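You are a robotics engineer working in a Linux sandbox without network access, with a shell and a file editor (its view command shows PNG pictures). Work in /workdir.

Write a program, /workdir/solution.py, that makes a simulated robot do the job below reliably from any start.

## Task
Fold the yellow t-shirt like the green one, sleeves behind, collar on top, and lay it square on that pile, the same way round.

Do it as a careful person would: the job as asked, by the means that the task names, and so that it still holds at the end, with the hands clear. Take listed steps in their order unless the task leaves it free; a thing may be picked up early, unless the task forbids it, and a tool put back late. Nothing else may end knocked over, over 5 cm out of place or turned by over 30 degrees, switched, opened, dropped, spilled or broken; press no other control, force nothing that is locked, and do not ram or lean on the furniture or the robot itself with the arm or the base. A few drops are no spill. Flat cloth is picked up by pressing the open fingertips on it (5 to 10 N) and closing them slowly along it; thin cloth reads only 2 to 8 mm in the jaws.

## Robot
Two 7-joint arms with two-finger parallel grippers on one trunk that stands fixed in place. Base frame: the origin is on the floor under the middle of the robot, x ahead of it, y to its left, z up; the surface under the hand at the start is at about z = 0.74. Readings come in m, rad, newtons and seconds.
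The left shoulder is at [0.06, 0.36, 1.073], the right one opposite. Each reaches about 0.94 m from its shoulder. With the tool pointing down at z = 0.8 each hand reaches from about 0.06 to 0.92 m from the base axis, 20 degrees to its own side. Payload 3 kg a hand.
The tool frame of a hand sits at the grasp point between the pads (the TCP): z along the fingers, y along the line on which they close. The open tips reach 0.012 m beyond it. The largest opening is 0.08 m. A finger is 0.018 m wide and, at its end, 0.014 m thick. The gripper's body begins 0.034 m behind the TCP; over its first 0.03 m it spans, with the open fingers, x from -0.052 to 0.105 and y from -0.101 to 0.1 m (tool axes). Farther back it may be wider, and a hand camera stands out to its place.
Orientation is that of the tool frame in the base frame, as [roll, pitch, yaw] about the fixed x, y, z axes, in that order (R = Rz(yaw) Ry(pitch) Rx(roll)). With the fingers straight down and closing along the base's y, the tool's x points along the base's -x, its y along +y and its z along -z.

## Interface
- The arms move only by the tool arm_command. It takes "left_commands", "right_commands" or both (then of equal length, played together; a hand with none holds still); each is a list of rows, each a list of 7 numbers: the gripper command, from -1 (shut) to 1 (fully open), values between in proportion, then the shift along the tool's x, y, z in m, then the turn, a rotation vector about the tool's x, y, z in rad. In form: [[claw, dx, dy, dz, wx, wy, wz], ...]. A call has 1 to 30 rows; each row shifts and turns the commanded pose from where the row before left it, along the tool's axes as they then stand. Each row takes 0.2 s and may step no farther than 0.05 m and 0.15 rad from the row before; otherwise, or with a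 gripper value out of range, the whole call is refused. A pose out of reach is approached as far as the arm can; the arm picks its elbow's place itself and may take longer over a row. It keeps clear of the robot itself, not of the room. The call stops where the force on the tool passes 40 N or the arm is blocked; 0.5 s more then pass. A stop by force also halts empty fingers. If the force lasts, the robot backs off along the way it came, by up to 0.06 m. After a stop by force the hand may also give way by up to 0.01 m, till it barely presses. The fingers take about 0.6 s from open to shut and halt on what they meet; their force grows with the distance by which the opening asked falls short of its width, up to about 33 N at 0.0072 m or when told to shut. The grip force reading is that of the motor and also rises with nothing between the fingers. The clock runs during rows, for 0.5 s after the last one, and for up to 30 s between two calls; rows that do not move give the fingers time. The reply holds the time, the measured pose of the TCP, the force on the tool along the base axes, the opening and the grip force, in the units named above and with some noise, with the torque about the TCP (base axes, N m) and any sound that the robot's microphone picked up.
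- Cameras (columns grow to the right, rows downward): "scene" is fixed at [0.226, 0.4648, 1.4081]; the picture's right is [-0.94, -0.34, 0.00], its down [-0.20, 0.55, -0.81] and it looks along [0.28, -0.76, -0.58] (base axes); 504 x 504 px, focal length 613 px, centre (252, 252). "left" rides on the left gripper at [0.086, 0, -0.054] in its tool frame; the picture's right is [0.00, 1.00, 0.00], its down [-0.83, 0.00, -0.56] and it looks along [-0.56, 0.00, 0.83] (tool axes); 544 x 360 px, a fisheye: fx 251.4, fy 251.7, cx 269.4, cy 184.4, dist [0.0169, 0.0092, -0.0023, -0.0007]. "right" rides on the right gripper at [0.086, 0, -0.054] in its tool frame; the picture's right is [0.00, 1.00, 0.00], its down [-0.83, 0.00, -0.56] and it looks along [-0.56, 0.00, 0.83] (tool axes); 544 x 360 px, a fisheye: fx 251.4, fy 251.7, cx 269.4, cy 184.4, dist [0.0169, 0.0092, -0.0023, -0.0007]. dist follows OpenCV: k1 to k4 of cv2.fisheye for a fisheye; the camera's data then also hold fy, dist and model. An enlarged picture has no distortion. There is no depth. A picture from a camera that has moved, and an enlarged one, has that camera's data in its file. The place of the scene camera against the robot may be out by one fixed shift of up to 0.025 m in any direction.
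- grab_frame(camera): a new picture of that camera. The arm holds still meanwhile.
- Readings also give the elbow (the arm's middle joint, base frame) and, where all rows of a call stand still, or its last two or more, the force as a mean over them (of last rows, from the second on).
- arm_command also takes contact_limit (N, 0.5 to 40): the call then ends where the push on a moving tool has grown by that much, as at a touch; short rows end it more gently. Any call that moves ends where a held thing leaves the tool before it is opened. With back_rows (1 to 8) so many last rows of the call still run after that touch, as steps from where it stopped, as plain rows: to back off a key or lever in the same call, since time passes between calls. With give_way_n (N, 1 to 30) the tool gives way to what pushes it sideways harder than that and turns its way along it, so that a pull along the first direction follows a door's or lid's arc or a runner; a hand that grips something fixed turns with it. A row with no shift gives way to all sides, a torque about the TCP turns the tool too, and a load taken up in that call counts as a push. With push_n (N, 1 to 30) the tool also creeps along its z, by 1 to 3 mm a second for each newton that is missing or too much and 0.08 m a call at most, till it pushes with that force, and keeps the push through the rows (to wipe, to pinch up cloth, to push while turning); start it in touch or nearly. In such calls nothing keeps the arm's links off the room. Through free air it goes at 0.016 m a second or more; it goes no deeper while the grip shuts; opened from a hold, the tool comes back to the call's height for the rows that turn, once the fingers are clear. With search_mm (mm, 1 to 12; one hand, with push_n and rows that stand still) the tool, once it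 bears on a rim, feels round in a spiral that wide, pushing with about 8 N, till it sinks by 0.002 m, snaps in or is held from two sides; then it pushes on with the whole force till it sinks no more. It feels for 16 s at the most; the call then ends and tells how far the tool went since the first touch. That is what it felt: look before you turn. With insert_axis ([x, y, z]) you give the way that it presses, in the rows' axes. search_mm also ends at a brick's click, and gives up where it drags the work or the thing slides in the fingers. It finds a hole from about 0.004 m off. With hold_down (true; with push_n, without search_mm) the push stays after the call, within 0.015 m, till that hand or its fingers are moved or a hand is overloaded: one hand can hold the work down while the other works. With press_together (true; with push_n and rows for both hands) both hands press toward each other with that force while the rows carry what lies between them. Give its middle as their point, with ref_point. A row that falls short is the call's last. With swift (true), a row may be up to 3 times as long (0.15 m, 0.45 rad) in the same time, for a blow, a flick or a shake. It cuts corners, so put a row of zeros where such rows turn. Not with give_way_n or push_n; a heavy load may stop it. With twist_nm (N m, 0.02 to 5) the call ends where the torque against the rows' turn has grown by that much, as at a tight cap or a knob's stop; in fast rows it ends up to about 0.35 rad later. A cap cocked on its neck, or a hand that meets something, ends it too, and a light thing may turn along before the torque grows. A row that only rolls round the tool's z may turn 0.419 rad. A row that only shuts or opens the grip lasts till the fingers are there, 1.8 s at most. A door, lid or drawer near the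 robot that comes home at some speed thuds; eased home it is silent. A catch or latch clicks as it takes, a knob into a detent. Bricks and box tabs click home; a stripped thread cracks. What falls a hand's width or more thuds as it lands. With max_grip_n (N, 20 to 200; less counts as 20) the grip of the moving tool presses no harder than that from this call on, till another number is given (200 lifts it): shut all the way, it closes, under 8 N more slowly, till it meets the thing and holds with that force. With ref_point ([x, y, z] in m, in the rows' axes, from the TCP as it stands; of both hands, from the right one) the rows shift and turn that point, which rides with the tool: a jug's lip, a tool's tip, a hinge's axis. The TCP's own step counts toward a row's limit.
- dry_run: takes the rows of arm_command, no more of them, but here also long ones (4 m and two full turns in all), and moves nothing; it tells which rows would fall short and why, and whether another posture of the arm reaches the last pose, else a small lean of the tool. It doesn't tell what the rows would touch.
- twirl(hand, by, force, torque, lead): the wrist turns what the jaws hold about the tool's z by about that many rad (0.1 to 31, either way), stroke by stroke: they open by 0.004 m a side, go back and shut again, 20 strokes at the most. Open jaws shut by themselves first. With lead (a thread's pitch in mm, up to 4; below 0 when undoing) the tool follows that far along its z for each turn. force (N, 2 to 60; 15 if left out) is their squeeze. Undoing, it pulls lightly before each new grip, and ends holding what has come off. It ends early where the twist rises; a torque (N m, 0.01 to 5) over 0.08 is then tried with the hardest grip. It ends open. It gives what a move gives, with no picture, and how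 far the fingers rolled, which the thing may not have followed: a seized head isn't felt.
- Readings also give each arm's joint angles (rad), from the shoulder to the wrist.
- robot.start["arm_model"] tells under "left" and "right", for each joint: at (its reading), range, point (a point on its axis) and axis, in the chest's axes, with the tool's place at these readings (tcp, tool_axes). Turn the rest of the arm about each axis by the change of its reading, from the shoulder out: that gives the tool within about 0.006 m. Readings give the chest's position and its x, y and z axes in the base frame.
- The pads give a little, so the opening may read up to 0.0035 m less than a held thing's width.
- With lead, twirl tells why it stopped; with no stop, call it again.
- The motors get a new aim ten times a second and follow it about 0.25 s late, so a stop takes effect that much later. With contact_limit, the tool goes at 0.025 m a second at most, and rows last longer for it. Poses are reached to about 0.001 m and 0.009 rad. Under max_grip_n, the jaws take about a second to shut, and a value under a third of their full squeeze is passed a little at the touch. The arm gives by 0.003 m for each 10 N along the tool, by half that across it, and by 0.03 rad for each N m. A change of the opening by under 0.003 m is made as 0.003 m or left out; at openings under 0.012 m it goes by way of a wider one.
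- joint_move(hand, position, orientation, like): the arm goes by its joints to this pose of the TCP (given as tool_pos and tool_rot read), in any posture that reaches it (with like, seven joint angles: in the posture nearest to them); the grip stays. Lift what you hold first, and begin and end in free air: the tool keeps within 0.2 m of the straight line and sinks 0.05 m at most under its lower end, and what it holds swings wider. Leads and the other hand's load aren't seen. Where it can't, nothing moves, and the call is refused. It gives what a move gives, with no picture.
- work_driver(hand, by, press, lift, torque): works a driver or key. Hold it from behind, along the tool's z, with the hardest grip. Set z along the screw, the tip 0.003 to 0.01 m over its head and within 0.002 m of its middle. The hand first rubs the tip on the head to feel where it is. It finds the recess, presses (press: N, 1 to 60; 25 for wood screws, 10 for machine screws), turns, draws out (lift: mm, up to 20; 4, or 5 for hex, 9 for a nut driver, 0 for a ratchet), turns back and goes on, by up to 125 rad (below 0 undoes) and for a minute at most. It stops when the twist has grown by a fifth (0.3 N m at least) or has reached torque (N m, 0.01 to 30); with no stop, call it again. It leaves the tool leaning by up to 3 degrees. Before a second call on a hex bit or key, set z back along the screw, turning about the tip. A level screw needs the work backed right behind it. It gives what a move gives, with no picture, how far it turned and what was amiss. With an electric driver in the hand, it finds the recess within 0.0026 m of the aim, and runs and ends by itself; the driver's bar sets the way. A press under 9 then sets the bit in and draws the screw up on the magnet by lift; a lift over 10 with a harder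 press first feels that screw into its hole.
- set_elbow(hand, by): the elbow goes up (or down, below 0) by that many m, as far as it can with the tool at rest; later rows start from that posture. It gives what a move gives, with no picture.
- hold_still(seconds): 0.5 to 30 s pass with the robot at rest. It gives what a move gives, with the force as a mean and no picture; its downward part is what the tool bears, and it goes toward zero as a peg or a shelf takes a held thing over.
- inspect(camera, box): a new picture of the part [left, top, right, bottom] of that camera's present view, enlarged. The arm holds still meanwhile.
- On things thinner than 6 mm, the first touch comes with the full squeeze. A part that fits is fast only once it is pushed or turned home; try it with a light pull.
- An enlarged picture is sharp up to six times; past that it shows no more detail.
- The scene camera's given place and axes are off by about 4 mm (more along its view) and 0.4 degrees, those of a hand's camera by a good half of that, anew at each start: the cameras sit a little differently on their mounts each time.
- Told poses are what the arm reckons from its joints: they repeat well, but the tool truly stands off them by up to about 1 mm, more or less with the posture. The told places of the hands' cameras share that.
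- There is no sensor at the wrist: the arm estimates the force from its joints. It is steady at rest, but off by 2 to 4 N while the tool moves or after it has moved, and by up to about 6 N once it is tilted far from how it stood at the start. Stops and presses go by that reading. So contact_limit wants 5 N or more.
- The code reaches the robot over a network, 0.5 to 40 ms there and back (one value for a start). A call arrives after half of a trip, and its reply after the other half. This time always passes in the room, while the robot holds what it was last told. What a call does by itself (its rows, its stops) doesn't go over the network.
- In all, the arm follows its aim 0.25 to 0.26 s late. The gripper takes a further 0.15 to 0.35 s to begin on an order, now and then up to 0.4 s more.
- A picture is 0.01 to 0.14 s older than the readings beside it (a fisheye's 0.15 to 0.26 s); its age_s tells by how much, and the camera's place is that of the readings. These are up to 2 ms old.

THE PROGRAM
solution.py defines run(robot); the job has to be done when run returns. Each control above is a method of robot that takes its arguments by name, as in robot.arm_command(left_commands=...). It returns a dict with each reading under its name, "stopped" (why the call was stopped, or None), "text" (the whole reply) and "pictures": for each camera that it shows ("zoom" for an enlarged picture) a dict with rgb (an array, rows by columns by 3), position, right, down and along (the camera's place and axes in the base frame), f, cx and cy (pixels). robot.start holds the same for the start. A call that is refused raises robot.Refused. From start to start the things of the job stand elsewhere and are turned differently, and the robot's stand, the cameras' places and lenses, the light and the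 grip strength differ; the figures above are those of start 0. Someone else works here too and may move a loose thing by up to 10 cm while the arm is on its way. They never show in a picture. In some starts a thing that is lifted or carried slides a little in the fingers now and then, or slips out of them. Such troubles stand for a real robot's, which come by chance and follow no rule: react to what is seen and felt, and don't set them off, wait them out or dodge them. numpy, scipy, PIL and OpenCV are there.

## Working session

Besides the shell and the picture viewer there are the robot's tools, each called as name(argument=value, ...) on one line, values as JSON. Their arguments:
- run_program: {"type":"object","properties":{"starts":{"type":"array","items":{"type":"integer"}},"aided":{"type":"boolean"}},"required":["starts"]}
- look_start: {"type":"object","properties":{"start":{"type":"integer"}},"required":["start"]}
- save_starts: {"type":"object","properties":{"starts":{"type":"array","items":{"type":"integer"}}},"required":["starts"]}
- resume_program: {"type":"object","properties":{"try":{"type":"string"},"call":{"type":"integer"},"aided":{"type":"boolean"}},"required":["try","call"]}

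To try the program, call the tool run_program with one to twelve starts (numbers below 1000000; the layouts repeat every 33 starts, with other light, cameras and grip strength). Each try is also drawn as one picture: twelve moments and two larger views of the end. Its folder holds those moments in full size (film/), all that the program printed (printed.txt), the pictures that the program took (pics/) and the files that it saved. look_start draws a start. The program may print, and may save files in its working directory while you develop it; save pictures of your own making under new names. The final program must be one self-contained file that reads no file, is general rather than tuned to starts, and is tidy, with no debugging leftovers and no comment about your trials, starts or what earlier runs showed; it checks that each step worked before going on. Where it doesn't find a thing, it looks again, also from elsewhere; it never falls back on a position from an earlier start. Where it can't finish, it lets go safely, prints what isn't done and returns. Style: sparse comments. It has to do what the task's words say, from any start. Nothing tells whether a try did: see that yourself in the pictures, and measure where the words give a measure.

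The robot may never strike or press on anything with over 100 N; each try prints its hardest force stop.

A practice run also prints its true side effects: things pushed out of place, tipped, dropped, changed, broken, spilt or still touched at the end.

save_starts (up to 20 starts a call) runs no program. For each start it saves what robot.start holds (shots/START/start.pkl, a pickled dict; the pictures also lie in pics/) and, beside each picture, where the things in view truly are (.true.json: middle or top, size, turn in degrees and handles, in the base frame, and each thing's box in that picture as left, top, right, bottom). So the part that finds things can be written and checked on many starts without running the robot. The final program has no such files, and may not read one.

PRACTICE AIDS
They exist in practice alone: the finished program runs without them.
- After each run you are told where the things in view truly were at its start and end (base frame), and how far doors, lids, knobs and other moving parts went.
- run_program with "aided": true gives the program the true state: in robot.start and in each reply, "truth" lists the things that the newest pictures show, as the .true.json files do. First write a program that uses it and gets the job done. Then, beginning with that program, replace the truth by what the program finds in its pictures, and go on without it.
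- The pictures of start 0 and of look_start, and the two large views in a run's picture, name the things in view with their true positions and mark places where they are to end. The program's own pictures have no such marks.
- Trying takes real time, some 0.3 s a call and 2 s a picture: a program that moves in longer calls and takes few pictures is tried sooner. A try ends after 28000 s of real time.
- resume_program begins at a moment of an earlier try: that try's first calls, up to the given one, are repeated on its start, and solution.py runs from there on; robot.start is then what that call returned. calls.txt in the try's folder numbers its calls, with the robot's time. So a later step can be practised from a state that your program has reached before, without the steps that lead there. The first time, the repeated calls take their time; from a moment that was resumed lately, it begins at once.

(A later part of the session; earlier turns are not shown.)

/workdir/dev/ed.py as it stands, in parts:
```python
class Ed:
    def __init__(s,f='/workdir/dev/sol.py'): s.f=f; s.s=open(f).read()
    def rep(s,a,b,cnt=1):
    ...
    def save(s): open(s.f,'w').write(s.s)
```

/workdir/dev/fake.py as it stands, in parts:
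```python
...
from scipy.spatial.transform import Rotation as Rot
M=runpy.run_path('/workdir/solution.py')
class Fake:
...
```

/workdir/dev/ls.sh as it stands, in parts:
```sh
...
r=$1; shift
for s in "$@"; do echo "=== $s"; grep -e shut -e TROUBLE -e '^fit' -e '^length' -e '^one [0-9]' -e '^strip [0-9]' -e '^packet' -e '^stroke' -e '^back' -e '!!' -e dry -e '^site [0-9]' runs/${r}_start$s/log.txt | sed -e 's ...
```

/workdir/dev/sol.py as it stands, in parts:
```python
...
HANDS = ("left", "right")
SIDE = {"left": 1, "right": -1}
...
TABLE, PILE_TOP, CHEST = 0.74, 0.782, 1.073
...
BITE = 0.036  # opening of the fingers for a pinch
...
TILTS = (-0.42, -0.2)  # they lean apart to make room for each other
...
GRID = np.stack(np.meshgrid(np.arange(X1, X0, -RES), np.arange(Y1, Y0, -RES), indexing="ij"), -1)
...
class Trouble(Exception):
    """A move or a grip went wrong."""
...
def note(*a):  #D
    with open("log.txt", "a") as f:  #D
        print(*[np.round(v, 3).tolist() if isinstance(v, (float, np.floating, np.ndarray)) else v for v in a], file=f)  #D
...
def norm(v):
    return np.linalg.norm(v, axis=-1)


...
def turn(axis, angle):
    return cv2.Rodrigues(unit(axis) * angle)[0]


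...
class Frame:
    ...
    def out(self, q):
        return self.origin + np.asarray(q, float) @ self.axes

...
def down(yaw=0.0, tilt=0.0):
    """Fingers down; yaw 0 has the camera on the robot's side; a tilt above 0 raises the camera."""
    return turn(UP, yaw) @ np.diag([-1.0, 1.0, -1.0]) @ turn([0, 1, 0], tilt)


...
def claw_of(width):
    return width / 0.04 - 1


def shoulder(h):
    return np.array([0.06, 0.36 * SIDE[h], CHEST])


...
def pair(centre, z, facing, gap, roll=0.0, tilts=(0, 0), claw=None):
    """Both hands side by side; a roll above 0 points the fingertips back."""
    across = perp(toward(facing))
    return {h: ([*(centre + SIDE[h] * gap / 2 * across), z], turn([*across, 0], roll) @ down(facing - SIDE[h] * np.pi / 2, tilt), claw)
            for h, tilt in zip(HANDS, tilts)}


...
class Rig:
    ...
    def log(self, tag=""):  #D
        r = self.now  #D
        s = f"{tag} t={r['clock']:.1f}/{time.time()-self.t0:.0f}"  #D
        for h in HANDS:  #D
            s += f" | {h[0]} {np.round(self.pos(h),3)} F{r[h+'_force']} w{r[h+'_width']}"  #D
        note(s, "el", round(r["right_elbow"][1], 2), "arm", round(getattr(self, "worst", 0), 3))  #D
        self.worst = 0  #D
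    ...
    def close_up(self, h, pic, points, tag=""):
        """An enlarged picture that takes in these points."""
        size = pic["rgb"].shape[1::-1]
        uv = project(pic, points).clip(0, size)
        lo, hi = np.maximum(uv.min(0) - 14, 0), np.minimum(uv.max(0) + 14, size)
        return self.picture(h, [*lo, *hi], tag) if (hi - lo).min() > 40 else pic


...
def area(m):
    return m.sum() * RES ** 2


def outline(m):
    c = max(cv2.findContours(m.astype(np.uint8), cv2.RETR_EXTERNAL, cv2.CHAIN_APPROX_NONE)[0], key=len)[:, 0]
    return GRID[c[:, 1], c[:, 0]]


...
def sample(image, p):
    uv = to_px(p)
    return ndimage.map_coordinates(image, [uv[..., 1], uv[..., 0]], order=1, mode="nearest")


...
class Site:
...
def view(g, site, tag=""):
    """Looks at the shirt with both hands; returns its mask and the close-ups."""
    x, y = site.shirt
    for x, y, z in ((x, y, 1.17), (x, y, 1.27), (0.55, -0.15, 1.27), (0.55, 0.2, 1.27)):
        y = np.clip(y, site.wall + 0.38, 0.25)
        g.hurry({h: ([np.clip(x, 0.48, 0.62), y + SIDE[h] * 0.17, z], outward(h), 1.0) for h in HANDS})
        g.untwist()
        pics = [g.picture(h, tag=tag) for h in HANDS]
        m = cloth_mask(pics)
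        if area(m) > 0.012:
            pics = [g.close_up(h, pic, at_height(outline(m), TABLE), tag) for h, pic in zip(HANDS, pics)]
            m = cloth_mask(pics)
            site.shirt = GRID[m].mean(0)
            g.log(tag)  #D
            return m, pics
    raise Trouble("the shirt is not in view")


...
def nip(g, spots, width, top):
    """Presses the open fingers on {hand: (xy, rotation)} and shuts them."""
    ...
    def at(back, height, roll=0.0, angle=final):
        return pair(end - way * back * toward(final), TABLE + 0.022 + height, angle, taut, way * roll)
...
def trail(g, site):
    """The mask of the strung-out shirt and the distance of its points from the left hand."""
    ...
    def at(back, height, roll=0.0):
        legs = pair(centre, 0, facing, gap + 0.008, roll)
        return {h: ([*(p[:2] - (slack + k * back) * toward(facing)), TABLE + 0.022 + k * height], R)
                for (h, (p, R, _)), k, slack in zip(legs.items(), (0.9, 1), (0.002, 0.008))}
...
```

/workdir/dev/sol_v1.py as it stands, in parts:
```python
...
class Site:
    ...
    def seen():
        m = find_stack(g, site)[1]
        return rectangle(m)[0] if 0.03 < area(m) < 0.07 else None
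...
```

```bash
cd /workdir; for s in 18 8 14 32; do echo "######## $s"; grep -v -e untwist -e pile -e swing runs/044_start$s/log.txt | sed -e 's/ F\[[^]]*\]//g' -e 's/\[ /[/g; s/  */ /g'  | cut -c1-200; done
```

```text
######## 18
site 0.528 -0.628 0.392 [0.766, -0.389] [0.791, -0.116]
===== [0.625, -0.042] 44.5 0.12
 impossible left hand would fall short: row 9, 10 (row 9: the arm would meet the other arm; short by 0.006 m and 0.017 rad; another posture of the arm reaches the last pose)
 plan 0.963 [[0.854, -0.002], [0.625, -0.085]] 0.376 110.0 True
 hung t=17.6/27 | l [0.671 0.302 1.206] w0.0357 | r [0.485 0.144 1.206] w0.0357 el -0.23 arm -0.479
 laid t=22.7/31 | l [0.852 0.008 0.83 ] w0.0357 | r [0.621 -0.075 0.831] w0.0357 el -0.32 arm -0.43
 dry right hand would fall short: row 5, 6 (row 5: the arm would meet the other arm; short by 0.006 m and 0.0 rad; another posture of the arm reaches the last pose)
TROUBLE the arms would meet
===== [0.64, 0.198] -36 0.12
 impossible left hand would fall short: row 9, 10 (row 9: the arm would meet the other arm; short by 0.004 m and 0.017 rad; another posture of the arm reaches the last pose)
 plan 0.963 [[0.854, -0.002], [0.625, -0.085]] 0.376 110.0 True
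 hung t=51.5/63 | l [0.671 0.3 1.206] w0.0357 | r [0.483 0.145 1.205] w0.0365 el -0.23 arm -0.471
 laid t=56.8/66 | l [0.85 0.008 0.829] w0.0357 | r [0.622 -0.076 0.831] w0.0365 el -0.31 arm -0.421
 dry right hand would fall short: row 5, 6 (row 5: the arm would meet the other arm; short by 0.027 m and 0.0 rad; another posture of the arm reaches the last pose)
TROUBLE the arms would meet
 dry right hand would fall short: row 2 (row 2: the arm would meet the other arm; short by 0.013 m and 0.0 rad; no clear posture reaches the last pose from here; it does with the tool turned by [0.244
===== [0.625, -0.06] 44.5 0.135
 plan 0.725 [[0.844, -0.017], [0.575, -0.065]] 0.376 100.0 True
 hung t=85.2/100 | l [0.688 0.31 1.206] w0.0357 | r [0.477 0.131 1.207] w0.0365 el -0.24 arm -0.471
 laid t=92.3/106 | l [0.843 -0.008 0.83 ] w0.0357 | r [0.572 -0.055 0.83 ] w0.0365 el -0.3 arm -0.415
[0.147, 1.215, 0.716, 0.885, -1.199, 0.855, -1.911] [0.066, 0.346, 0.408, 2.121, 0.258, 0.639, 0.066]
===== [0.64, 0.22] -44 0.11
 impossible left hand would fall short: row 5, 8, 9, 10 (row 5: the arm would meet the other arm; short by 0.037 m and 0.0 rad; another posture of the arm reaches the last pose)
 impossible left hand would fall short: row 5, 9, 10 (row 5: the arm would meet the other arm; short by 0.037 m and 0.0 rad; another posture of the arm reaches the last pose)
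 impossible left hand would fall short: row 5 (row 5: the arm would meet the other arm; short by 0.012 m and 0.0 rad; another posture of the arm reaches the last pose) / right hand would fall short: r
 impossible left hand would fall short: row 5, 8, 9, 10 (row 5: the arm would meet the other arm; short by 0.037 m and 0.0 rad; another posture of the arm reaches the last pose)
 impossible left hand would fall short: row 5 (row 5: the arm would meet the other arm; short by 0.023 m and 0.0 rad; another posture of the arm reaches the last pose) / right hand would fall short: r
 impossible left hand would fall short: row 5 (row 5: the arm would meet the other arm; short by 0.007 m and 0.0 rad; another posture of the arm reaches the last pose)
 plan 1.527 [[0.884, 0.087], [0.772, -0.107]] 0.376 150.0 True
 hung t=107.2/133 | l [0.53 0.312 1.205] w0.0365 | r [0.418 0.116 1.206] w0.0357 el -0.27 arm -0.44
 laid t=111.5/139 | l [0.873 0.092 0.829] w0.0365 | r [0.762 -0.103 0.829] w0.0357 el -0.28 arm -0.4
[-0.028, 1.225, 0.745, 0.887, -0.965, 0.815, -1.396] [0.182, 0.993, 0.188, 0.942, 0.066, 1.354, -0.775]
end t=113.4/145 | l [0.885 0.085 0.908] w0.0255 | r [0.775 -0.111 0.909] w0.0247 el -0.29 arm -0.406
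######## 8
site 0.436 -0.534 0.46 [0.606, -0.382] [0.685, 0.009]
===== [0.625, -0.042] 44.5 0.12
 plan 0.251 [[0.856, 0.033], [0.644, -0.089]] 0.376 120.0 True
 hung t=16.1/24 | l [0.612 0.301 1.207] w0.0357 | r [0.428 0.145 1.206] w0.0357 el -0.25 arm -0.476
 laid t=21.2/34 | l [0.85 0.044 0.829] w0.0357 | r [0.639 -0.079 0.828] w0.0357 el -0.32 arm -0.431
[0.03, 1.248, 0.859, 0.878, -1.194, 0.965, -1.726] [0.007, 0.539, 0.4, 1.801, 0.122, 0.885, -0.25]
===== [0.64, 0.198] -36 0.12
 plan 0.251 [[0.856, 0.033], [0.644, -0.089]] 0.376 120.0 True
 hung t=39.6/52 | l [0.615 0.3 1.206] w0.0357 | r [0.425 0.145 1.206] w0.0364 el -0.25 arm -0.441
 laid t=44.5/62 | l [0.849 0.045 0.828] w0.0357 | r [0.638 -0.079 0.828] w0.0364 el -0.28 arm -0.399
[0.065, 1.218, 0.766, 0.878, -1.11, 0.942, -1.733] [0.234, 0.508, 0.148, 1.796, 0.279, 0.911, -0.335]
===== [0.625, -0.06] 44.5 0.135
 plan 0.256 [[0.848, 0.023], [0.591, -0.07]] 0.376 110.0 True
 hung t=58.8/76 | l [0.66 0.311 1.207] w0.036 | r [0.45 0.133 1.206] w0.0357 el -0.25 arm -0.435
 laid t=63.8/81 | l [0.846 0.033 0.829] w0.036 | r [0.586 -0.061 0.83 ] w0.0357 el -0.31 arm -0.424
[0.321, 1.089, 0.222, 0.918, -0.583, 0.796, -1.995] [0.017, 0.403, 0.433, 2.03, 0.206, 0.738, -0.086]
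===== [0.64, 0.22] -44 0.11
 impossible left hand would fall short: row 5, 8, 9, 10 (row 5: the arm would meet the other arm; short by 0.007 m and 0.0 rad; another posture of the arm reaches the last pose)
 impossible left hand would fall short: row 8, 9, 10 (row 8: joint 1 at its end (1 is at the shoulder); short by 0.02 m and 0.017 rad; another posture of the arm reaches the last pose)
 impossible left hand would fall short: row 9, 10 (row 9: joint 1 at its end (1 is at the shoulder); short by 0.067 m and 0.262 rad; another posture of the arm reaches the last pose)
 impossible left hand would fall short: row 9, 10 (row 9: joint 1, 2 at its end (1 is at the shoulder); short by 0.016 m and 0.052 rad; another posture of the arm reaches the last pose)
 impossible left hand would fall short: row 5, 8, 9, 10 (row 5: the arm would meet the other arm; short by 0.008 m and 0.0 rad; another posture of the arm reaches the last pose)
 plan 0.373 [[0.884, 0.087], [0.772, -0.107]] 0.376 150.0 True
 hung t=78.0/103 | l [0.53 0.314 1.205] w0.0364 | r [0.419 0.12 1.206] w0.036 el -0.27 arm -0.44
 laid t=82.9/108 | l [0.874 0.093 0.83 ] w0.0364 | r [0.764 -0.101 0.831] w0.036 el -0.27 arm -0.389
[-0.005, 1.208, 0.693, 0.885, -0.916, 0.801, -1.4] [0.243, 0.99, 0.08, 0.932, 0.155, 1.353, -0.815]
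end t=84.6/109 | l [0.887 0.085 0.91 ] w0.0255 | r [0.778 -0.108 0.912] w0.0252 el -0.28 arm -0.397
######## 14
site 0.428 -0.532 0.46 [0.723, -0.366] [0.584, -0.047]
===== [0.625, -0.042] 44.5 0.12
 plan 0.223 [[0.856, 0.033], [0.644, -0.089]] 0.376 120.0 True
 hung t=14.1/20 | l [0.612 0.302 1.206] w0.0358 | r [0.429 0.145 1.208] w0.0358 el -0.25 arm -0.488
 laid t=18.5/24 | l [0.848 0.045 0.826] w0.0358 | r [0.638 -0.08 0.829] w0.0358 el -0.33 arm -0.442
[0.058, 1.215, 0.768, 0.89, -1.107, 0.934, -1.731] [-0.061, 0.552, 0.476, 1.806, 0.07, 0.888, -0.208]
===== [0.64, 0.198] -36 0.12
 plan 0.223 [[0.856, 0.033], [0.644, -0.089]] 0.376 120.0 True
 hung t=36.4/43 | l [0.614 0.302 1.207] w0.0364 | r [0.427 0.143 1.207] w0.0363 el -0.25 arm -0.451
 laid t=41.4/46 | l [0.849 0.042 0.83 ] w0.0364 | r [0.637 -0.079 0.829] w0.0363 el -0.28 arm -0.397
[0.07, 1.227, 0.778, 0.859, -1.112, 0.948, -1.74] [0.234, 0.508, 0.143, 1.794, 0.288, 0.918, -0.346]
===== [0.625, -0.06] 44.5 0.135
 plan 0.232 [[0.848, 0.023], [0.591, -0.07]] 0.376 110.0 True
 hung t=55.5/58 | l [0.66 0.31 1.208] w0.0362 | r [0.45 0.134 1.206] w0.0358 el -0.25 arm -0.435
 laid t=60.4/63 | l [0.845 0.033 0.829] w0.0362 | r [0.588 -0.061 0.83 ] w0.0358 el -0.31 arm -0.419
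[0.241, 1.105, 0.379, 0.922, -0.754, 0.826, -1.937] [0.054, 0.398, 0.396, 2.028, 0.223, 0.737, -0.091]
===== [0.64, 0.22] -44 0.11
 impossible left hand would fall short: row 5 (row 5: the arm would meet the other arm; short by 0.032 m and 0.0 rad; another posture of the arm reaches the last pose)
 impossible left hand would fall short: row 5, 10 (row 5: the arm would meet the other arm; short by 0.012 m and 0.0 rad; another posture of the arm reaches the last pose) / right hand would fall shor
 impossible left hand would fall short: row 5 (row 5: the arm would meet the other arm; short by 0.012 m and 0.0 rad; another posture of the arm reaches the last pose) / right hand would fall short: r
 impossible left hand would fall short: row 5 (row 5: the arm would meet the other arm; short by 0.012 m and 0.0 rad; another posture of the arm reaches the last pose) / right hand would fall short: r
 impossible left hand would fall short: row 9, 10 (row 9: joint 1, 2 at its end (1 is at the shoulder); short by 0.011 m and 0.035 rad; another posture of the arm reaches the last pose)
 plan 0.33 [[0.864, 0.087], [0.752, -0.107]] 0.376 150.0 True
 hung t=74.8/94 | l [0.53 0.313 1.205] w0.0364 | r [0.418 0.116 1.205] w0.0362 el -0.27 arm -0.44
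 laid t=79.1/98 | l [0.853 0.092 0.83 ] w0.0364 | r [0.742 -0.102 0.83 ] w0.0362 el -0.27 arm -0.39
[-0.014, 1.182, 0.721, 0.904, -0.859, 0.934, -1.438] [0.248, 0.951, 0.079, 0.995, 0.154, 1.401, -0.785]
end t=81.7/100 | l [0.866 0.086 0.909] w0.0244 | r [0.755 -0.109 0.91 ] w0.025 el -0.28 arm -0.396
######## 32
site 0.384 -0.626 0.364 [0.599, -0.472] [0.613, -0.217]
===== [0.625, -0.042] 44.5 0.12
 plan 0.136 [[0.836, -0.007], [0.624, -0.129]] 0.376 120.0 True
 hung t=16.7/24 | l [0.595 0.3 1.206] w0.0362 | r [0.406 0.146 1.206] w0.0355 el -0.26 arm -0.545
 laid t=21.2/28 | l [0.828 0.003 0.828] w0.0362 | r [0.62 -0.12 0.83] w0.0355 el -0.31 arm -0.431
[0.082, 1.269, 0.895, 0.85, -1.201, 1.007, -1.695] [0.07, 0.433, 0.265, 1.927, 0.239, 0.873, -0.37]
===== [0.64, 0.198] -36 0.12
 impossible left hand would fall short: row 8, 9, 10 (row 8: joint 1 at its end (1 is at the shoulder); short by 0.036 m and 0.017 rad; another posture of the arm reaches the last pose)
 impossible left hand would fall short: row 8, 9, 10 (row 8: joint 1 at its end (1 is at the shoulder); short by 0.018 m and 0.0 rad; another posture of the arm reaches the last pose)
 impossible left hand would fall short: row 8, 9, 10 (row 8: joint 1 at its end (1 is at the shoulder); short by 0.067 m and 0.052 rad; another posture of the arm reaches the last pose)
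 plan 0.151 [[0.852, 0.032], [0.696, -0.155]] 0.376 140.0 True
 hung t=38.0/48 | l [0.555 0.314 1.205] w0.0358 | r [0.399 0.124 1.205] w0.0358 el -0.28 arm -0.441
 laid t=42.3/51 | l [0.845 0.038 0.83 ] w0.0358 | r [0.686 -0.147 0.829] w0.0358 el -0.33 arm -0.448
[0.07, 1.178, 0.679, 0.911, -0.904, 0.857, -1.48] [-0.014, 0.67, 0.326, 1.541, 0.052, 1.129, -0.63]
===== [0.625, -0.06] 44.5 0.135
 plan 0.132 [[0.846, 0.014], [0.636, -0.162]] 0.376 130.0 True
 hung t=57.1/65 | l [0.586 0.312 1.205] w0.0365 | r [0.378 0.135 1.206] w0.0362 el -0.27 arm -0.454
 laid t=61.9/68 | l [0.84 0.024 0.831] w0.0365 | r [0.63 -0.151 0.828] w0.0362 el -0.31 arm -0.428
[0.091, 1.197, 0.719, 0.89, -0.997, 0.888, -1.59] [0.134, 0.461, 0.141, 1.859, 0.255, 0.972, -0.597]
===== [0.64, 0.22] -44 0.11
 impossible left hand would fall short: row 5 (row 5: the arm would meet the other arm; short by 0.023 m and 0.0 rad; another posture of the arm reaches the last pose) / right hand would fall short: r
 impossible left hand would fall short: row 5 (row 5: the arm would meet the other arm; short by 0.023 m and 0.0 rad; another posture of the arm reaches the last pose) / right hand would fall short: r
 impossible left hand would fall short: row 5 (row 5: the arm would meet the other arm; short by 0.009 m and 0.0 rad; another posture of the arm reaches the last pose)
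 plan 0.15 [[0.864, 0.067], [0.752, -0.127]] 0.376 150.0 True
 hung t=75.1/88 | l [0.531 0.292 1.206] w0.0358 | r [0.419 0.101 1.206] w0.0355 el -0.28 arm -0.438
 laid t=79.3/90 | l [0.852 0.072 0.828] w0.0358 | r [0.743 -0.122 0.829] w0.0355 el -0.3 arm -0.415
[-0.021, 1.222, 0.806, 0.892, -0.969, 0.923, -1.393] [0.127, 0.932, 0.236, 1.052, 0.03, 1.377, -0.766]
end t=81.2/92 | l [0.865 0.065 0.908] w0.025 | r [0.755 -0.129 0.91 ] w0.0246 el -0.3 arm -0.419
```

```bash
cd /workdir; cat > dev/p23.py <<'EOF'
from dev.ed import Ed
e=Ed()
e.rep('''    if max(np.abs(edges).max(), np.abs(edges.sum(0)).max()) > 0.023 or sticking''','''    off, size = np.abs(edges).max(), np.abs(edges.sum(0)).max()
    print(f"On the pile: edges off by {100 * off:.1f} cm, size by {100 * size:.1f} cm, {100 * sticking:.1f} cm sticking out.")
    if max(off, size) > 0.023 or sticking''')
e.rep('''            failures.append(k)
''','''            print(f"Trying again: {why}.")
            failures.append(k)
''')
e.save()
EOF
python3 -m dev.p23; cp dev/sol.py dev/sol_v9.py
cat > dev/strip.py <<'EOF'
import re, ast
s=''.join(l for l in open('/workdir/dev/sol.py') if '#D' not in l)
s=re.sub(r', tag=(""|tag|"\w+")','',s)
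s=s.replace('[*lo, *hi], tag)','[*lo, *hi])').replace('TABLE), tag)','TABLE))')
s=re.sub(r'TABLE\), "(pile|trail)"\)','TABLE))',s)
s=re.sub(r'view\(g, site, "\w+"\)','view(g, site)',s)
assert 'tag' not in s and 'note(' not in s and '.log("' not in s
open('/workdir/solution.py','w').write(s)
t=ast.parse(s)
names=[n.id for n in ast.walk(t) if isinstance(n,ast.Name) and isinstance(n.ctx,ast.Load)]+[n.attr for n in ast.walk(t) if isinstance(n,ast.Attribute) and isinstance(n.ctx,ast.Load)]
for n in ast.walk(t):
    if isinstance(n,(ast.FunctionDef,ast.ClassDef)) and n.name not in names and not n.name.startswith('__'): print('unused def',n.name)
    if isinstance(n,ast.FunctionDef):
        loads={m.id for m in ast.walk(n) if isinstance(m,ast.Name) and isinstance(m.ctx,ast.Load)}
        for v in {m.id for m in ast.walk(n) if isinstance(m,ast.Name) and isinstance(m.ctx,ast.Store)}|{a.arg for a in n.args.args}:
            if v not in loads and v not in('_','self'): print('unused',n.name,v)
    if isinstance(n,ast.Attribute) and isinstance(n.ctx,ast.Store) and n.attr not in names: print('unused attr',n.attr)
for n in t.body:
    if isinstance(n,ast.Assign):
        for m in ast.walk(n):
            if isinstance(m,ast.Name) and isinstance(m.ctx,ast.Store) and m.id not in names: print('unused const',m.id)
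import builtins, symtable
top={x.get_name() for x in symtable.symtable(s,'s','exec').get_symbols() if x.is_assigned() or x.is_imported() or x.is_namespace()}|set(dir(builtins))
def walk(tb):
    for x in tb.get_symbols():
        if x.is_global() and x.is_referenced() and x.get_name() not in top: print('undefined',tb.get_name(),x.get_name())
    for c in tb.get_children(): walk(c)
walk(symtable.symtable(s,'s','exec'))
print(len(s.splitlines()),'lines; longest',max(map(len,s.splitlines())))
EOF
python3 dev/strip.py; python3 -c "import solution"; awk 'length>130{print FNR": "length}' solution.py | tr '\n' ' '; grep -n '#' solution.py | cut -c1-150; sed -n 1,62p solution.py; sed -n '/^class Rig/,/def plan/p' solution.py; sed -n '/def picture/,/^def project/p' solution.py
```

```text
unused pinch_crease k
unused trail site
unused def run
1291 lines; longest 139
156: 135 500: 135 512: 133 608: 131 754: 136 925: 131 1063: 133 1196: 139 19:PILE = np.array([0.1145, 0.0945])  # half length and half width
20:TIP = 0.012  # the fingertips beyond the TCP
21:CRAMP, STRETCH = 0.25, 0.70  # least and greatest distance of the wrist from the shoulder
22:AHEAD = 0.89  # the greatest x at which both hands lay cloth down
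23:BITE = 0.036  # opening of the fingers for a pinch
24:FOLD = 0.084  # the side folds from the shirt's middle line
25:MIDDLE = 0.238  # the cross fold from the neck
26:GAP = 0.114  # between the hands that carry the strip
27:TILTS = (-0.42, -0.2)  # they lean apart to make room for each other
28:SPLAY = 0.25  # leaning farther keeps the side folds of the hanging strip shut
29:LAYERS = 0.0028  # least reading of the jaws on two layers of cloth
30:PATIENCE = 1200  # seconds, after which nothing is begun anew
31:# Corners of the gripper's body in the tool frame.
34:# Half outline of the open shirt: distance from the neck toward the hem, and from the middle line.
39:TOP, BOTTOM, WHOLE = (0, 0.07), (0.3, 1), (0, 1)  # stretches of the outline
41:# Pairs of points that the hands take.
46:# Grid of the top views.
59:# ---------------------------------------------------------------- geometry
113:# ---------------------------------------------------------------- the arms
394:# ---------------------------------------------------------------- pictures
585:# ---------------------------------------------------------------- the workplace
610:        self.home, self.brushed = None, False  # where the pile stood, once it has been touched
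674:# ---------------------------------------------------------------- handling cloth
744:    # Far out to the side, the arms have no room to stand one behind the other.
797:# ---------------------------------------------------------------- from the heap to an open shirt
806:            # Well inside the pile's edges, which the fingers must not catch.
879:# ---------------------------------------------------------------- laying it flat
964:        # A collar that has hung free cannot be turned in, though the sleeves may be.
972:            # Held so and laid face up, the shirt would overhang the table; the left hand takes the other side.
986:            # A corner that has hung free lies nearest to the robot.
991:# ---------------------------------------------------------------- tucking the sides under
1049:# ---------------------------------------------------------------- sliding the pile
1176:# ---------------------------------------------------------------- onto the pile
"""Folds the yellow t-shirt and lays it on the pile of folded ones.

The heap is strung out and spread, then shaken out by the shoulders and by the hem and laid face up.
Both sides are tucked under. The pile is slid to where both hands reach it. The strip is lifted by its
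middle, so that it hangs doubled, and drawn onto the pile, which is then slid back.
"""
from itertools import count, takewhile

import cv2
import numpy as np
from scipy import ndimage
from scipy.optimize import least_squares, minimize
from scipy.spatial.transform import Rotation as Rot

HANDS = ("left", "right")
SIDE = {"left": 1, "right": -1}
UP = np.array([0.0, 0.0, 1.0])
TABLE, PILE_TOP, CHEST = 0.74, 0.782, 1.073
PILE = np.array([0.1145, 0.0945])  # half length and half width
TIP = 0.012  # the fingertips beyond the TCP
CRAMP, STRETCH = 0.25, 0.70  # least and greatest distance of the wrist from the shoulder
AHEAD = 0.89  # the greatest x at which both hands lay cloth down
BITE = 0.036  # opening of the fingers for a pinch
FOLD = 0.084  # the side folds from the shirt's middle line
MIDDLE = 0.238  # the cross fold from the neck
GAP = 0.114  # between the hands that carry the strip
TILTS = (-0.42, -0.2)  # they lean apart to make room for each other
SPLAY = 0.25  # leaning farther keeps the side folds of the hanging strip shut
LAYERS = 0.0028  # least reading of the jaws on two layers of cloth
PATIENCE = 1200  # seconds, after which nothing is begun anew
# Corners of the gripper's body in the tool frame.
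BODY = np.array([[0.1, 0, -0.045], [-0.052, 0, -0.055], *[[a, b, -0.034] for a in (-0.025, 0.025) for b in (-0.1, 0.1)]])

# Half outline of the open shirt: distance from the neck toward the hem, and from the middle line.
HALF = np.array([[0.014, 0], [0.011, 0.03], [0, 0.053], [0.012, 0.065], [0.044, 0.137], [0.085, 0.2], [0.138, 0.243],
                 [0.2, 0.2], [0.183, 0.163], [0.436, 0.159], [0.436, 0]])
PATTERN = np.vstack([HALF, HALF[-2:0:-1] * [1, -1]])
LENGTH, CUFF, HEM = HALF[-1, 0], HALF[6], HALF[-2]
TOP, BOTTOM, WHOLE = (0, 0.07), (0.3, 1), (0, 1)  # stretches of the outline

# Pairs of points that the hands take.
SHOULDERS = np.array([[0.06, 0.135], [0.06, -0.135]])
HEM_CORNERS = np.array([[0.423, 0.14], [0.423, -0.14]])
CREASE = np.array([[0.398, 0.081], [0.042, 0.086]])

# Grid of the top views.
RES, X0, X1, Y0, Y1 = 0.002, 0.1, 1.2, -0.7, 0.8
GRID = np.stack(np.meshgrid(np.arange(X1, X0, -RES), np.arange(Y1, Y0, -RES), indexing="ij"), -1)


class Trouble(Exception):
    """A move or a grip went wrong."""


class Untidy(Trouble):
    """The shirt does not lie as it should and has to be spread again."""


# ---------------------------------------------------------------- geometry

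def norm(v):
    return np.linalg.norm(v, axis=-1)
class Rig:
    def __init__(self, robot):
        self.robot, self.now = robot, robot.start
        self.arm, self.wall = Arm(robot.start["arm_model"]["right"]), -1.0
        self.claw = {h: min(claw_of(self.width(h)), 1.0) for h in HANDS}
        self.aim = {h: self.rot(h) for h in HANDS}

    def pos(self, h):
        return np.array(self.now[h + "_tool_pos"], float)

    def rot(self, h):
        return Rot.from_euler("xyz", self.now[h + "_tool_rot"]).as_matrix()

    def width(self, h):
        return self.now[h + "_width"]

    def holds(self, h):
        return self.claw[h] == -1 and self.width(h) > 0.0008

    def ask(self, name, **kw):
        try:
            return getattr(self.robot, name)(**kw)
        except self.robot.Refused as why:
            raise Trouble(f"{name} was refused: {why}")

    def call(self, name, **kw):
        self.now = self.ask(name, **kw)
        return self.now["stopped"]

    def plan(self, legs, speed, spin):
    def picture(self, h, box=None):
        if box is None:
            return self.ask("grab_frame", camera=h)["pictures"][h]
        return self.ask("inspect", camera=h, box=[int(b) for b in box])["pictures"]["zoom"]

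    def close_up(self, h, pic, points):
        """An enlarged picture that takes in these points."""
        size = pic["rgb"].shape[1::-1]
        uv = project(pic, points).clip(0, size)
        lo, hi = np.maximum(uv.min(0) - 14, 0), np.minimum(uv.max(0) + 14, size)
        return self.picture(h, [*lo, *hi]) if (hi - lo).min() > 40 else pic


# ---------------------------------------------------------------- pictures

def project(pic, points):
```

```bash
cd /workdir; cat dev/fake.py; ls runs/041_start124/pics | head -20; cat runs/041_start124/pics/$(ls runs/041_start124/pics | grep json | tail -1); cat dev/pkv.py
```

```text
"""Kinematic stand-in: replays the pictures of a run in order. fake.py start run"""
import sys,pickle,numpy as np,runpy,os,glob,time
from scipy.spatial.transform import Rotation as Rot
M=runpy.run_path('/workdir/solution.py')
class Fake:
    class Refused(Exception): pass
    def __init__(s,start,pics):
        s.start=pickle.load(open(f'/workdir/shots/{start%33}/start.pkl','rb'))
        s.start['clock']=0.; s.st=dict(s.start); s.pics=pics; s.k=0; s.arm=M['Arm'](s.start['arm_model']['right'])
    def _set(s,st,q):
        st['right_joint angles']=np.round(q,3).tolist(); st['right_elbow']=s.arm.chain(q)[0][3].tolist()
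    def arm_command(s,swift=False,**kw):
        st=dict(s.st,stopped=None)
        for h in ('left','right'):
            rows=kw.get(h+'_commands')
            if not rows: continue
            assert 1<=len(rows)<=30
            p=np.array(st[h+'_tool_pos']);R=Rot.from_euler('xyz',st[h+'_tool_rot']).as_matrix(); q=np.array(st['right_joint angles'])
            for r in rows:
                k=3 if swift else 1
                assert abs(r[0])<=1 and np.linalg.norm(r[1:4])<=0.05*k and np.linalg.norm(r[4:])<=0.15*k,r
                p=p+R@r[1:4];R=R@Rot.from_rotvec(r[4:]).as_matrix()
                if h=='right': q=s.arm.step(q,p,R)
            if h=='right': s._set(st,q)
            st[h+'_tool_pos']=p.tolist();st[h+'_tool_rot']=Rot.from_matrix(R).as_euler('xyz').tolist();st[h+'_width']=max(0.004,(r[0]+1)*0.04)
        st['clock']+=0.5+0.2*max(len(kw.get(h+'_commands',[])) for h in ('left','right'))
        s.st=st; return st
    def joint_move(s,hand,position,orientation,like):
        st=dict(s.st,stopped=None); st[hand+'_tool_pos']=position; st[hand+'_tool_rot']=orientation; hand=='right' and s._set(st,np.array(like)); st['clock']+=2; s.st=st; return st
    def dry_run(s,**kw): return {'text':'ok'}
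    def _pic(s,name,suffix):
        c=[f for f in s.pics[s.k:] if f.endswith(suffix+'.pkl')]
        if not c: c=[f for f in s.pics if f.endswith(suffix+'.pkl')][-1:]
        else: s.k=s.pics.index(c[0])+1
        return dict(s.st,pictures={name:pickle.load(open(c[0],'rb'))})
    def grab_frame(s,camera):
        if sys._getframe(1).f_code.co_name!='ask': return {}
        return s._pic(camera,'_'+camera[0])
    def inspect(s,camera,box): return s._pic('zoom','_'+camera[0]+'z')
    def hold_still(s,seconds): return s.st
if __name__=='__main__':
    os.makedirs('/tmp/f',exist_ok=True); os.chdir('/tmp/f'); os.system('rm -f /tmp/f/*')
    M['run'](Fake(int(sys.argv[1]),sorted(glob.glob(f'/workdir/runs/{sys.argv[2]}_start{sys.argv[1]}/v*.pkl'))))
    os.system(r"sed -e 's/ F\[[^]]*\]//g' -e 's/  */ /g' log.txt | grep -v -e '^ pile' -e possible | cut -c1-150")
000_left.json
000_left.png
000_right.json
000_right.png
000_scene.json
000_scene.png
003_left.json
003_left.png
004_right.json
004_right.png
007_right.json
007_right.png
008_zoom.json
008_zoom.png
009_right.json
009_right.png
012_left.json
012_left.png
013_right.json
013_right.png
{"position": [0.5165, -0.2507, 1.2569], "right": [0.9973, 0.0736, 0.0058], "down": [0.0577, -0.8259, 0.561], "along": [0.0461, -0.5591, -0.8278], "f": 251.4, "cx": 269.4, "cy": 184.4, "fy": 251.7, "dist": [0.0169, 0.0092, -0.0023, -0.0007], "model": "fisheye", "age_s": 0.18}"""all packet checks of runs: pkv.py run start..."""
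import sys,glob,pickle,re; sys.path.insert(0,'/workdir/dev')
import sol; from sol import *
ims=[];W=380
for st in sys.argv[2:]:
    d=f'runs/{sys.argv[1]}_start{st}'; t=open(d+'/log.txt').read()
    fs=sorted(glob.glob(d+'/v*.pkl'))
    ks=[i for i,f in enumerate(fs) if 'upper_r' in f]
    for k,pk in zip(ks,re.finditer('^packet.*',t,re.M)):
        pic=pickle.load(open([f for f in fs[k:] if 'pile_rz' in f][0],'rb'))
        m=re.findall(r'^pile \[([-\d.]+), ([-\d.]+)\] ([-\d.]+) wall',t[:pk.start()],re.M)[-1]
        P=Frame([float(m[0]),float(m[1])],np.radians(float(m[2])))
        s,u=np.meshgrid(np.linspace(0.16,-0.16,W),np.linspace(0.16,-0.16,W),indexing='ij')
        im=resample(pic,P.out(np.stack([s,u],-1)),0.796)[...,::-1].copy(); q=W/0.32
        im=cv2.convertScaleAbs(im,alpha=150/np.percentile(im[...,2],60))
        cv2.rectangle(im,(int(W/2-0.0945*q),int(W/2-0.1145*q)),(int(W/2+0.0945*q),int(W/2+0.1145*q)),(255,0,0),1)
        cv2.putText(im,st+' stick '+re.search('sticking ([-\d.]+)',pk.group())[1],(3,14),0,0.55,(255,255,255),2); ims.append(im)
while len(ims)%5: ims.append(np.zeros_like(ims[0]))
cv2.imwrite('dev/m1.png',np.vstack([np.hstack(ims[k:k+5]) for k in range(0,len(ims),5)]))
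```

```bash
cd /workdir; cat > dev/p24.py <<'EOF'
from dev.ed import Ed
e=Ed()
e.rep('''    for k in range(3):
        nip(g, spots, BITE''','''    for _ in range(3):
        nip(g, spots, BITE''')
e.rep('trail(g, site)','trail(g)',9)
e.rep('''def outline(m):
''','''def outline(m):
    if not m.any():
        raise Trouble("no cloth shows in the picture")
''')
e.rep('''    return {h: ([*(centre + SIDE[h] * gap / 2 * across), z], turn([*across, 0], roll) @ down(facing - SIDE[h] * np.pi / 2, tilt), claw)
''','''    rolled = turn([*across, 0], roll)
    return {h: ([*(centre + SIDE[h] * gap / 2 * across), z], rolled @ down(facing - SIDE[h] * np.pi / 2, tilt), claw)
''')
e.rep('''        inner, outer = (np.clip(sample(depth, origins[:, None] + (points + s * band * normals) @ axes) / band, -1, 1) for s in (-1, 1))
''','''        inner, outer = (np.clip(sample(depth, origins[:, None] + (points + s * band * normals) @ axes) / band, -1, 1)
                        for s in (-1, 1))
''')
e.rep('''        votes = np.histogram2d(*(C[::3][i] - (points @ axes)[j]).T, bins=[np.arange(-0.3, 1.6, 0.01), np.arange(-1.1, 1.2, 0.01)])[0]
''','''        votes = np.histogram2d(*(C[::3][i] - (points @ axes)[j]).T, bins=bins)[0]
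''')
e.rep('''    guesses = []
''','''    guesses, bins = [], [np.arange(-0.3, 1.6, 0.01), np.arange(-1.1, 1.2, 0.01)]
''')
e.rep('''        self.pile = Frame(GRID[seen[1]["green"] & pile].mean(0) if area(seen[1]["green"] & pile) > 0.02 else GRID[pile].mean(0), 0)
''','''        from_above = seen[1]["green"] & pile
        self.pile = Frame(GRID[from_above if area(from_above) > 0.02 else pile].mean(0), 0)
''')
e.rep('''    return rise, shake, [at(abs(length) + 0.045, abs(length) + 0.012, 0, aloft), at(0.09, 0.06), at(0.03, 0.008, 0.2), at(0.01, 0, 0.3)]
''','''    lay = [at(abs(length) + 0.045, abs(length) + 0.012, 0, aloft), at(0.09, 0.06), at(0.03, 0.008, 0.2), at(0.01, 0, 0.3)]
    return rise, shake, lay
''')
e.rep('''                    + 5 * (site.low + 0.03 - cloth[..., 1].min(1)).clip(0) + 5 * (cloth[..., 1].max(1) - site.high + 0.03).clip(0))
            cost += 9 * (norm(end - [shoulder(h)[:2] for h in HANDS]).max(1) > 0.882)
''','''                    + 5 * (site.low + 0.03 - cloth[..., 1].min(1)).clip(0)
                    + 5 * (cloth[..., 1].max(1) - site.high + 0.03).clip(0)
                    + 9 * (norm(end - [shoulder(h)[:2] for h in HANDS]).max(1) > 0.882))
''')
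e.rep('''                options.append((start, way, need @ way, (gap - 0.011) / np.cos(skew), R, yaw, TABLE + (0.024 if hooked else 0.0175)))
''','''                options.append((start, way, need @ way, (gap - 0.011) / np.cos(skew), R, yaw, z))
''')
e.rep('''        R, gap = down(yaw, -0.2 if hooked else -0.38), (0.024, 0.017)[k % 2]
''','''        R, z = (down(yaw, -0.2), TABLE + 0.024) if hooked else (down(yaw, -0.38), TABLE + 0.0175)
        gap = (0.024, 0.017)[k % 2]
''')
e.rep('''        approach = [pair(centre, 0.97, facing / 2, gap + 0.12, 0, TILTS, claw_of(0.064)), pair(centre, 0.87, facing, gap + 0.02, 0, TILTS)]
''','''        approach = [pair(centre, 0.97, facing / 2, gap + 0.12, 0, TILTS, claw_of(0.064)),
                    pair(centre, 0.87, facing, gap + 0.02, 0, TILTS)]
''')
e.save()
EOF
python3 -m dev.p24; cp dev/sol.py dev/sol_v9.py; python3 dev/strip.py; time python3 dev/fake.py 124 041 2>&1 | tail; time python3 dev/fake.py 107 041 2>&1 | tail; cp solution.py dev/final1.py
```

```text
unused def run
1300 lines; longest 130
sed: can't read log.txt: No such file or directory
On the pile: edges off by 0.8 cm, size by 1.4 cm, 0.9 cm sticking out.
The shirt lies folded on the pile.
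sed: can't read log.txt: No such file or directory
On the pile: edges off by 0.7 cm, size by 0.5 cm, 0.6 cm sticking out.
The shirt lies folded on the pile.
real	0m6.048s
user	0m5.956s
sys	0m0.332s

real	0m6.949s
user	0m6.835s
sys	0m0.343s
```

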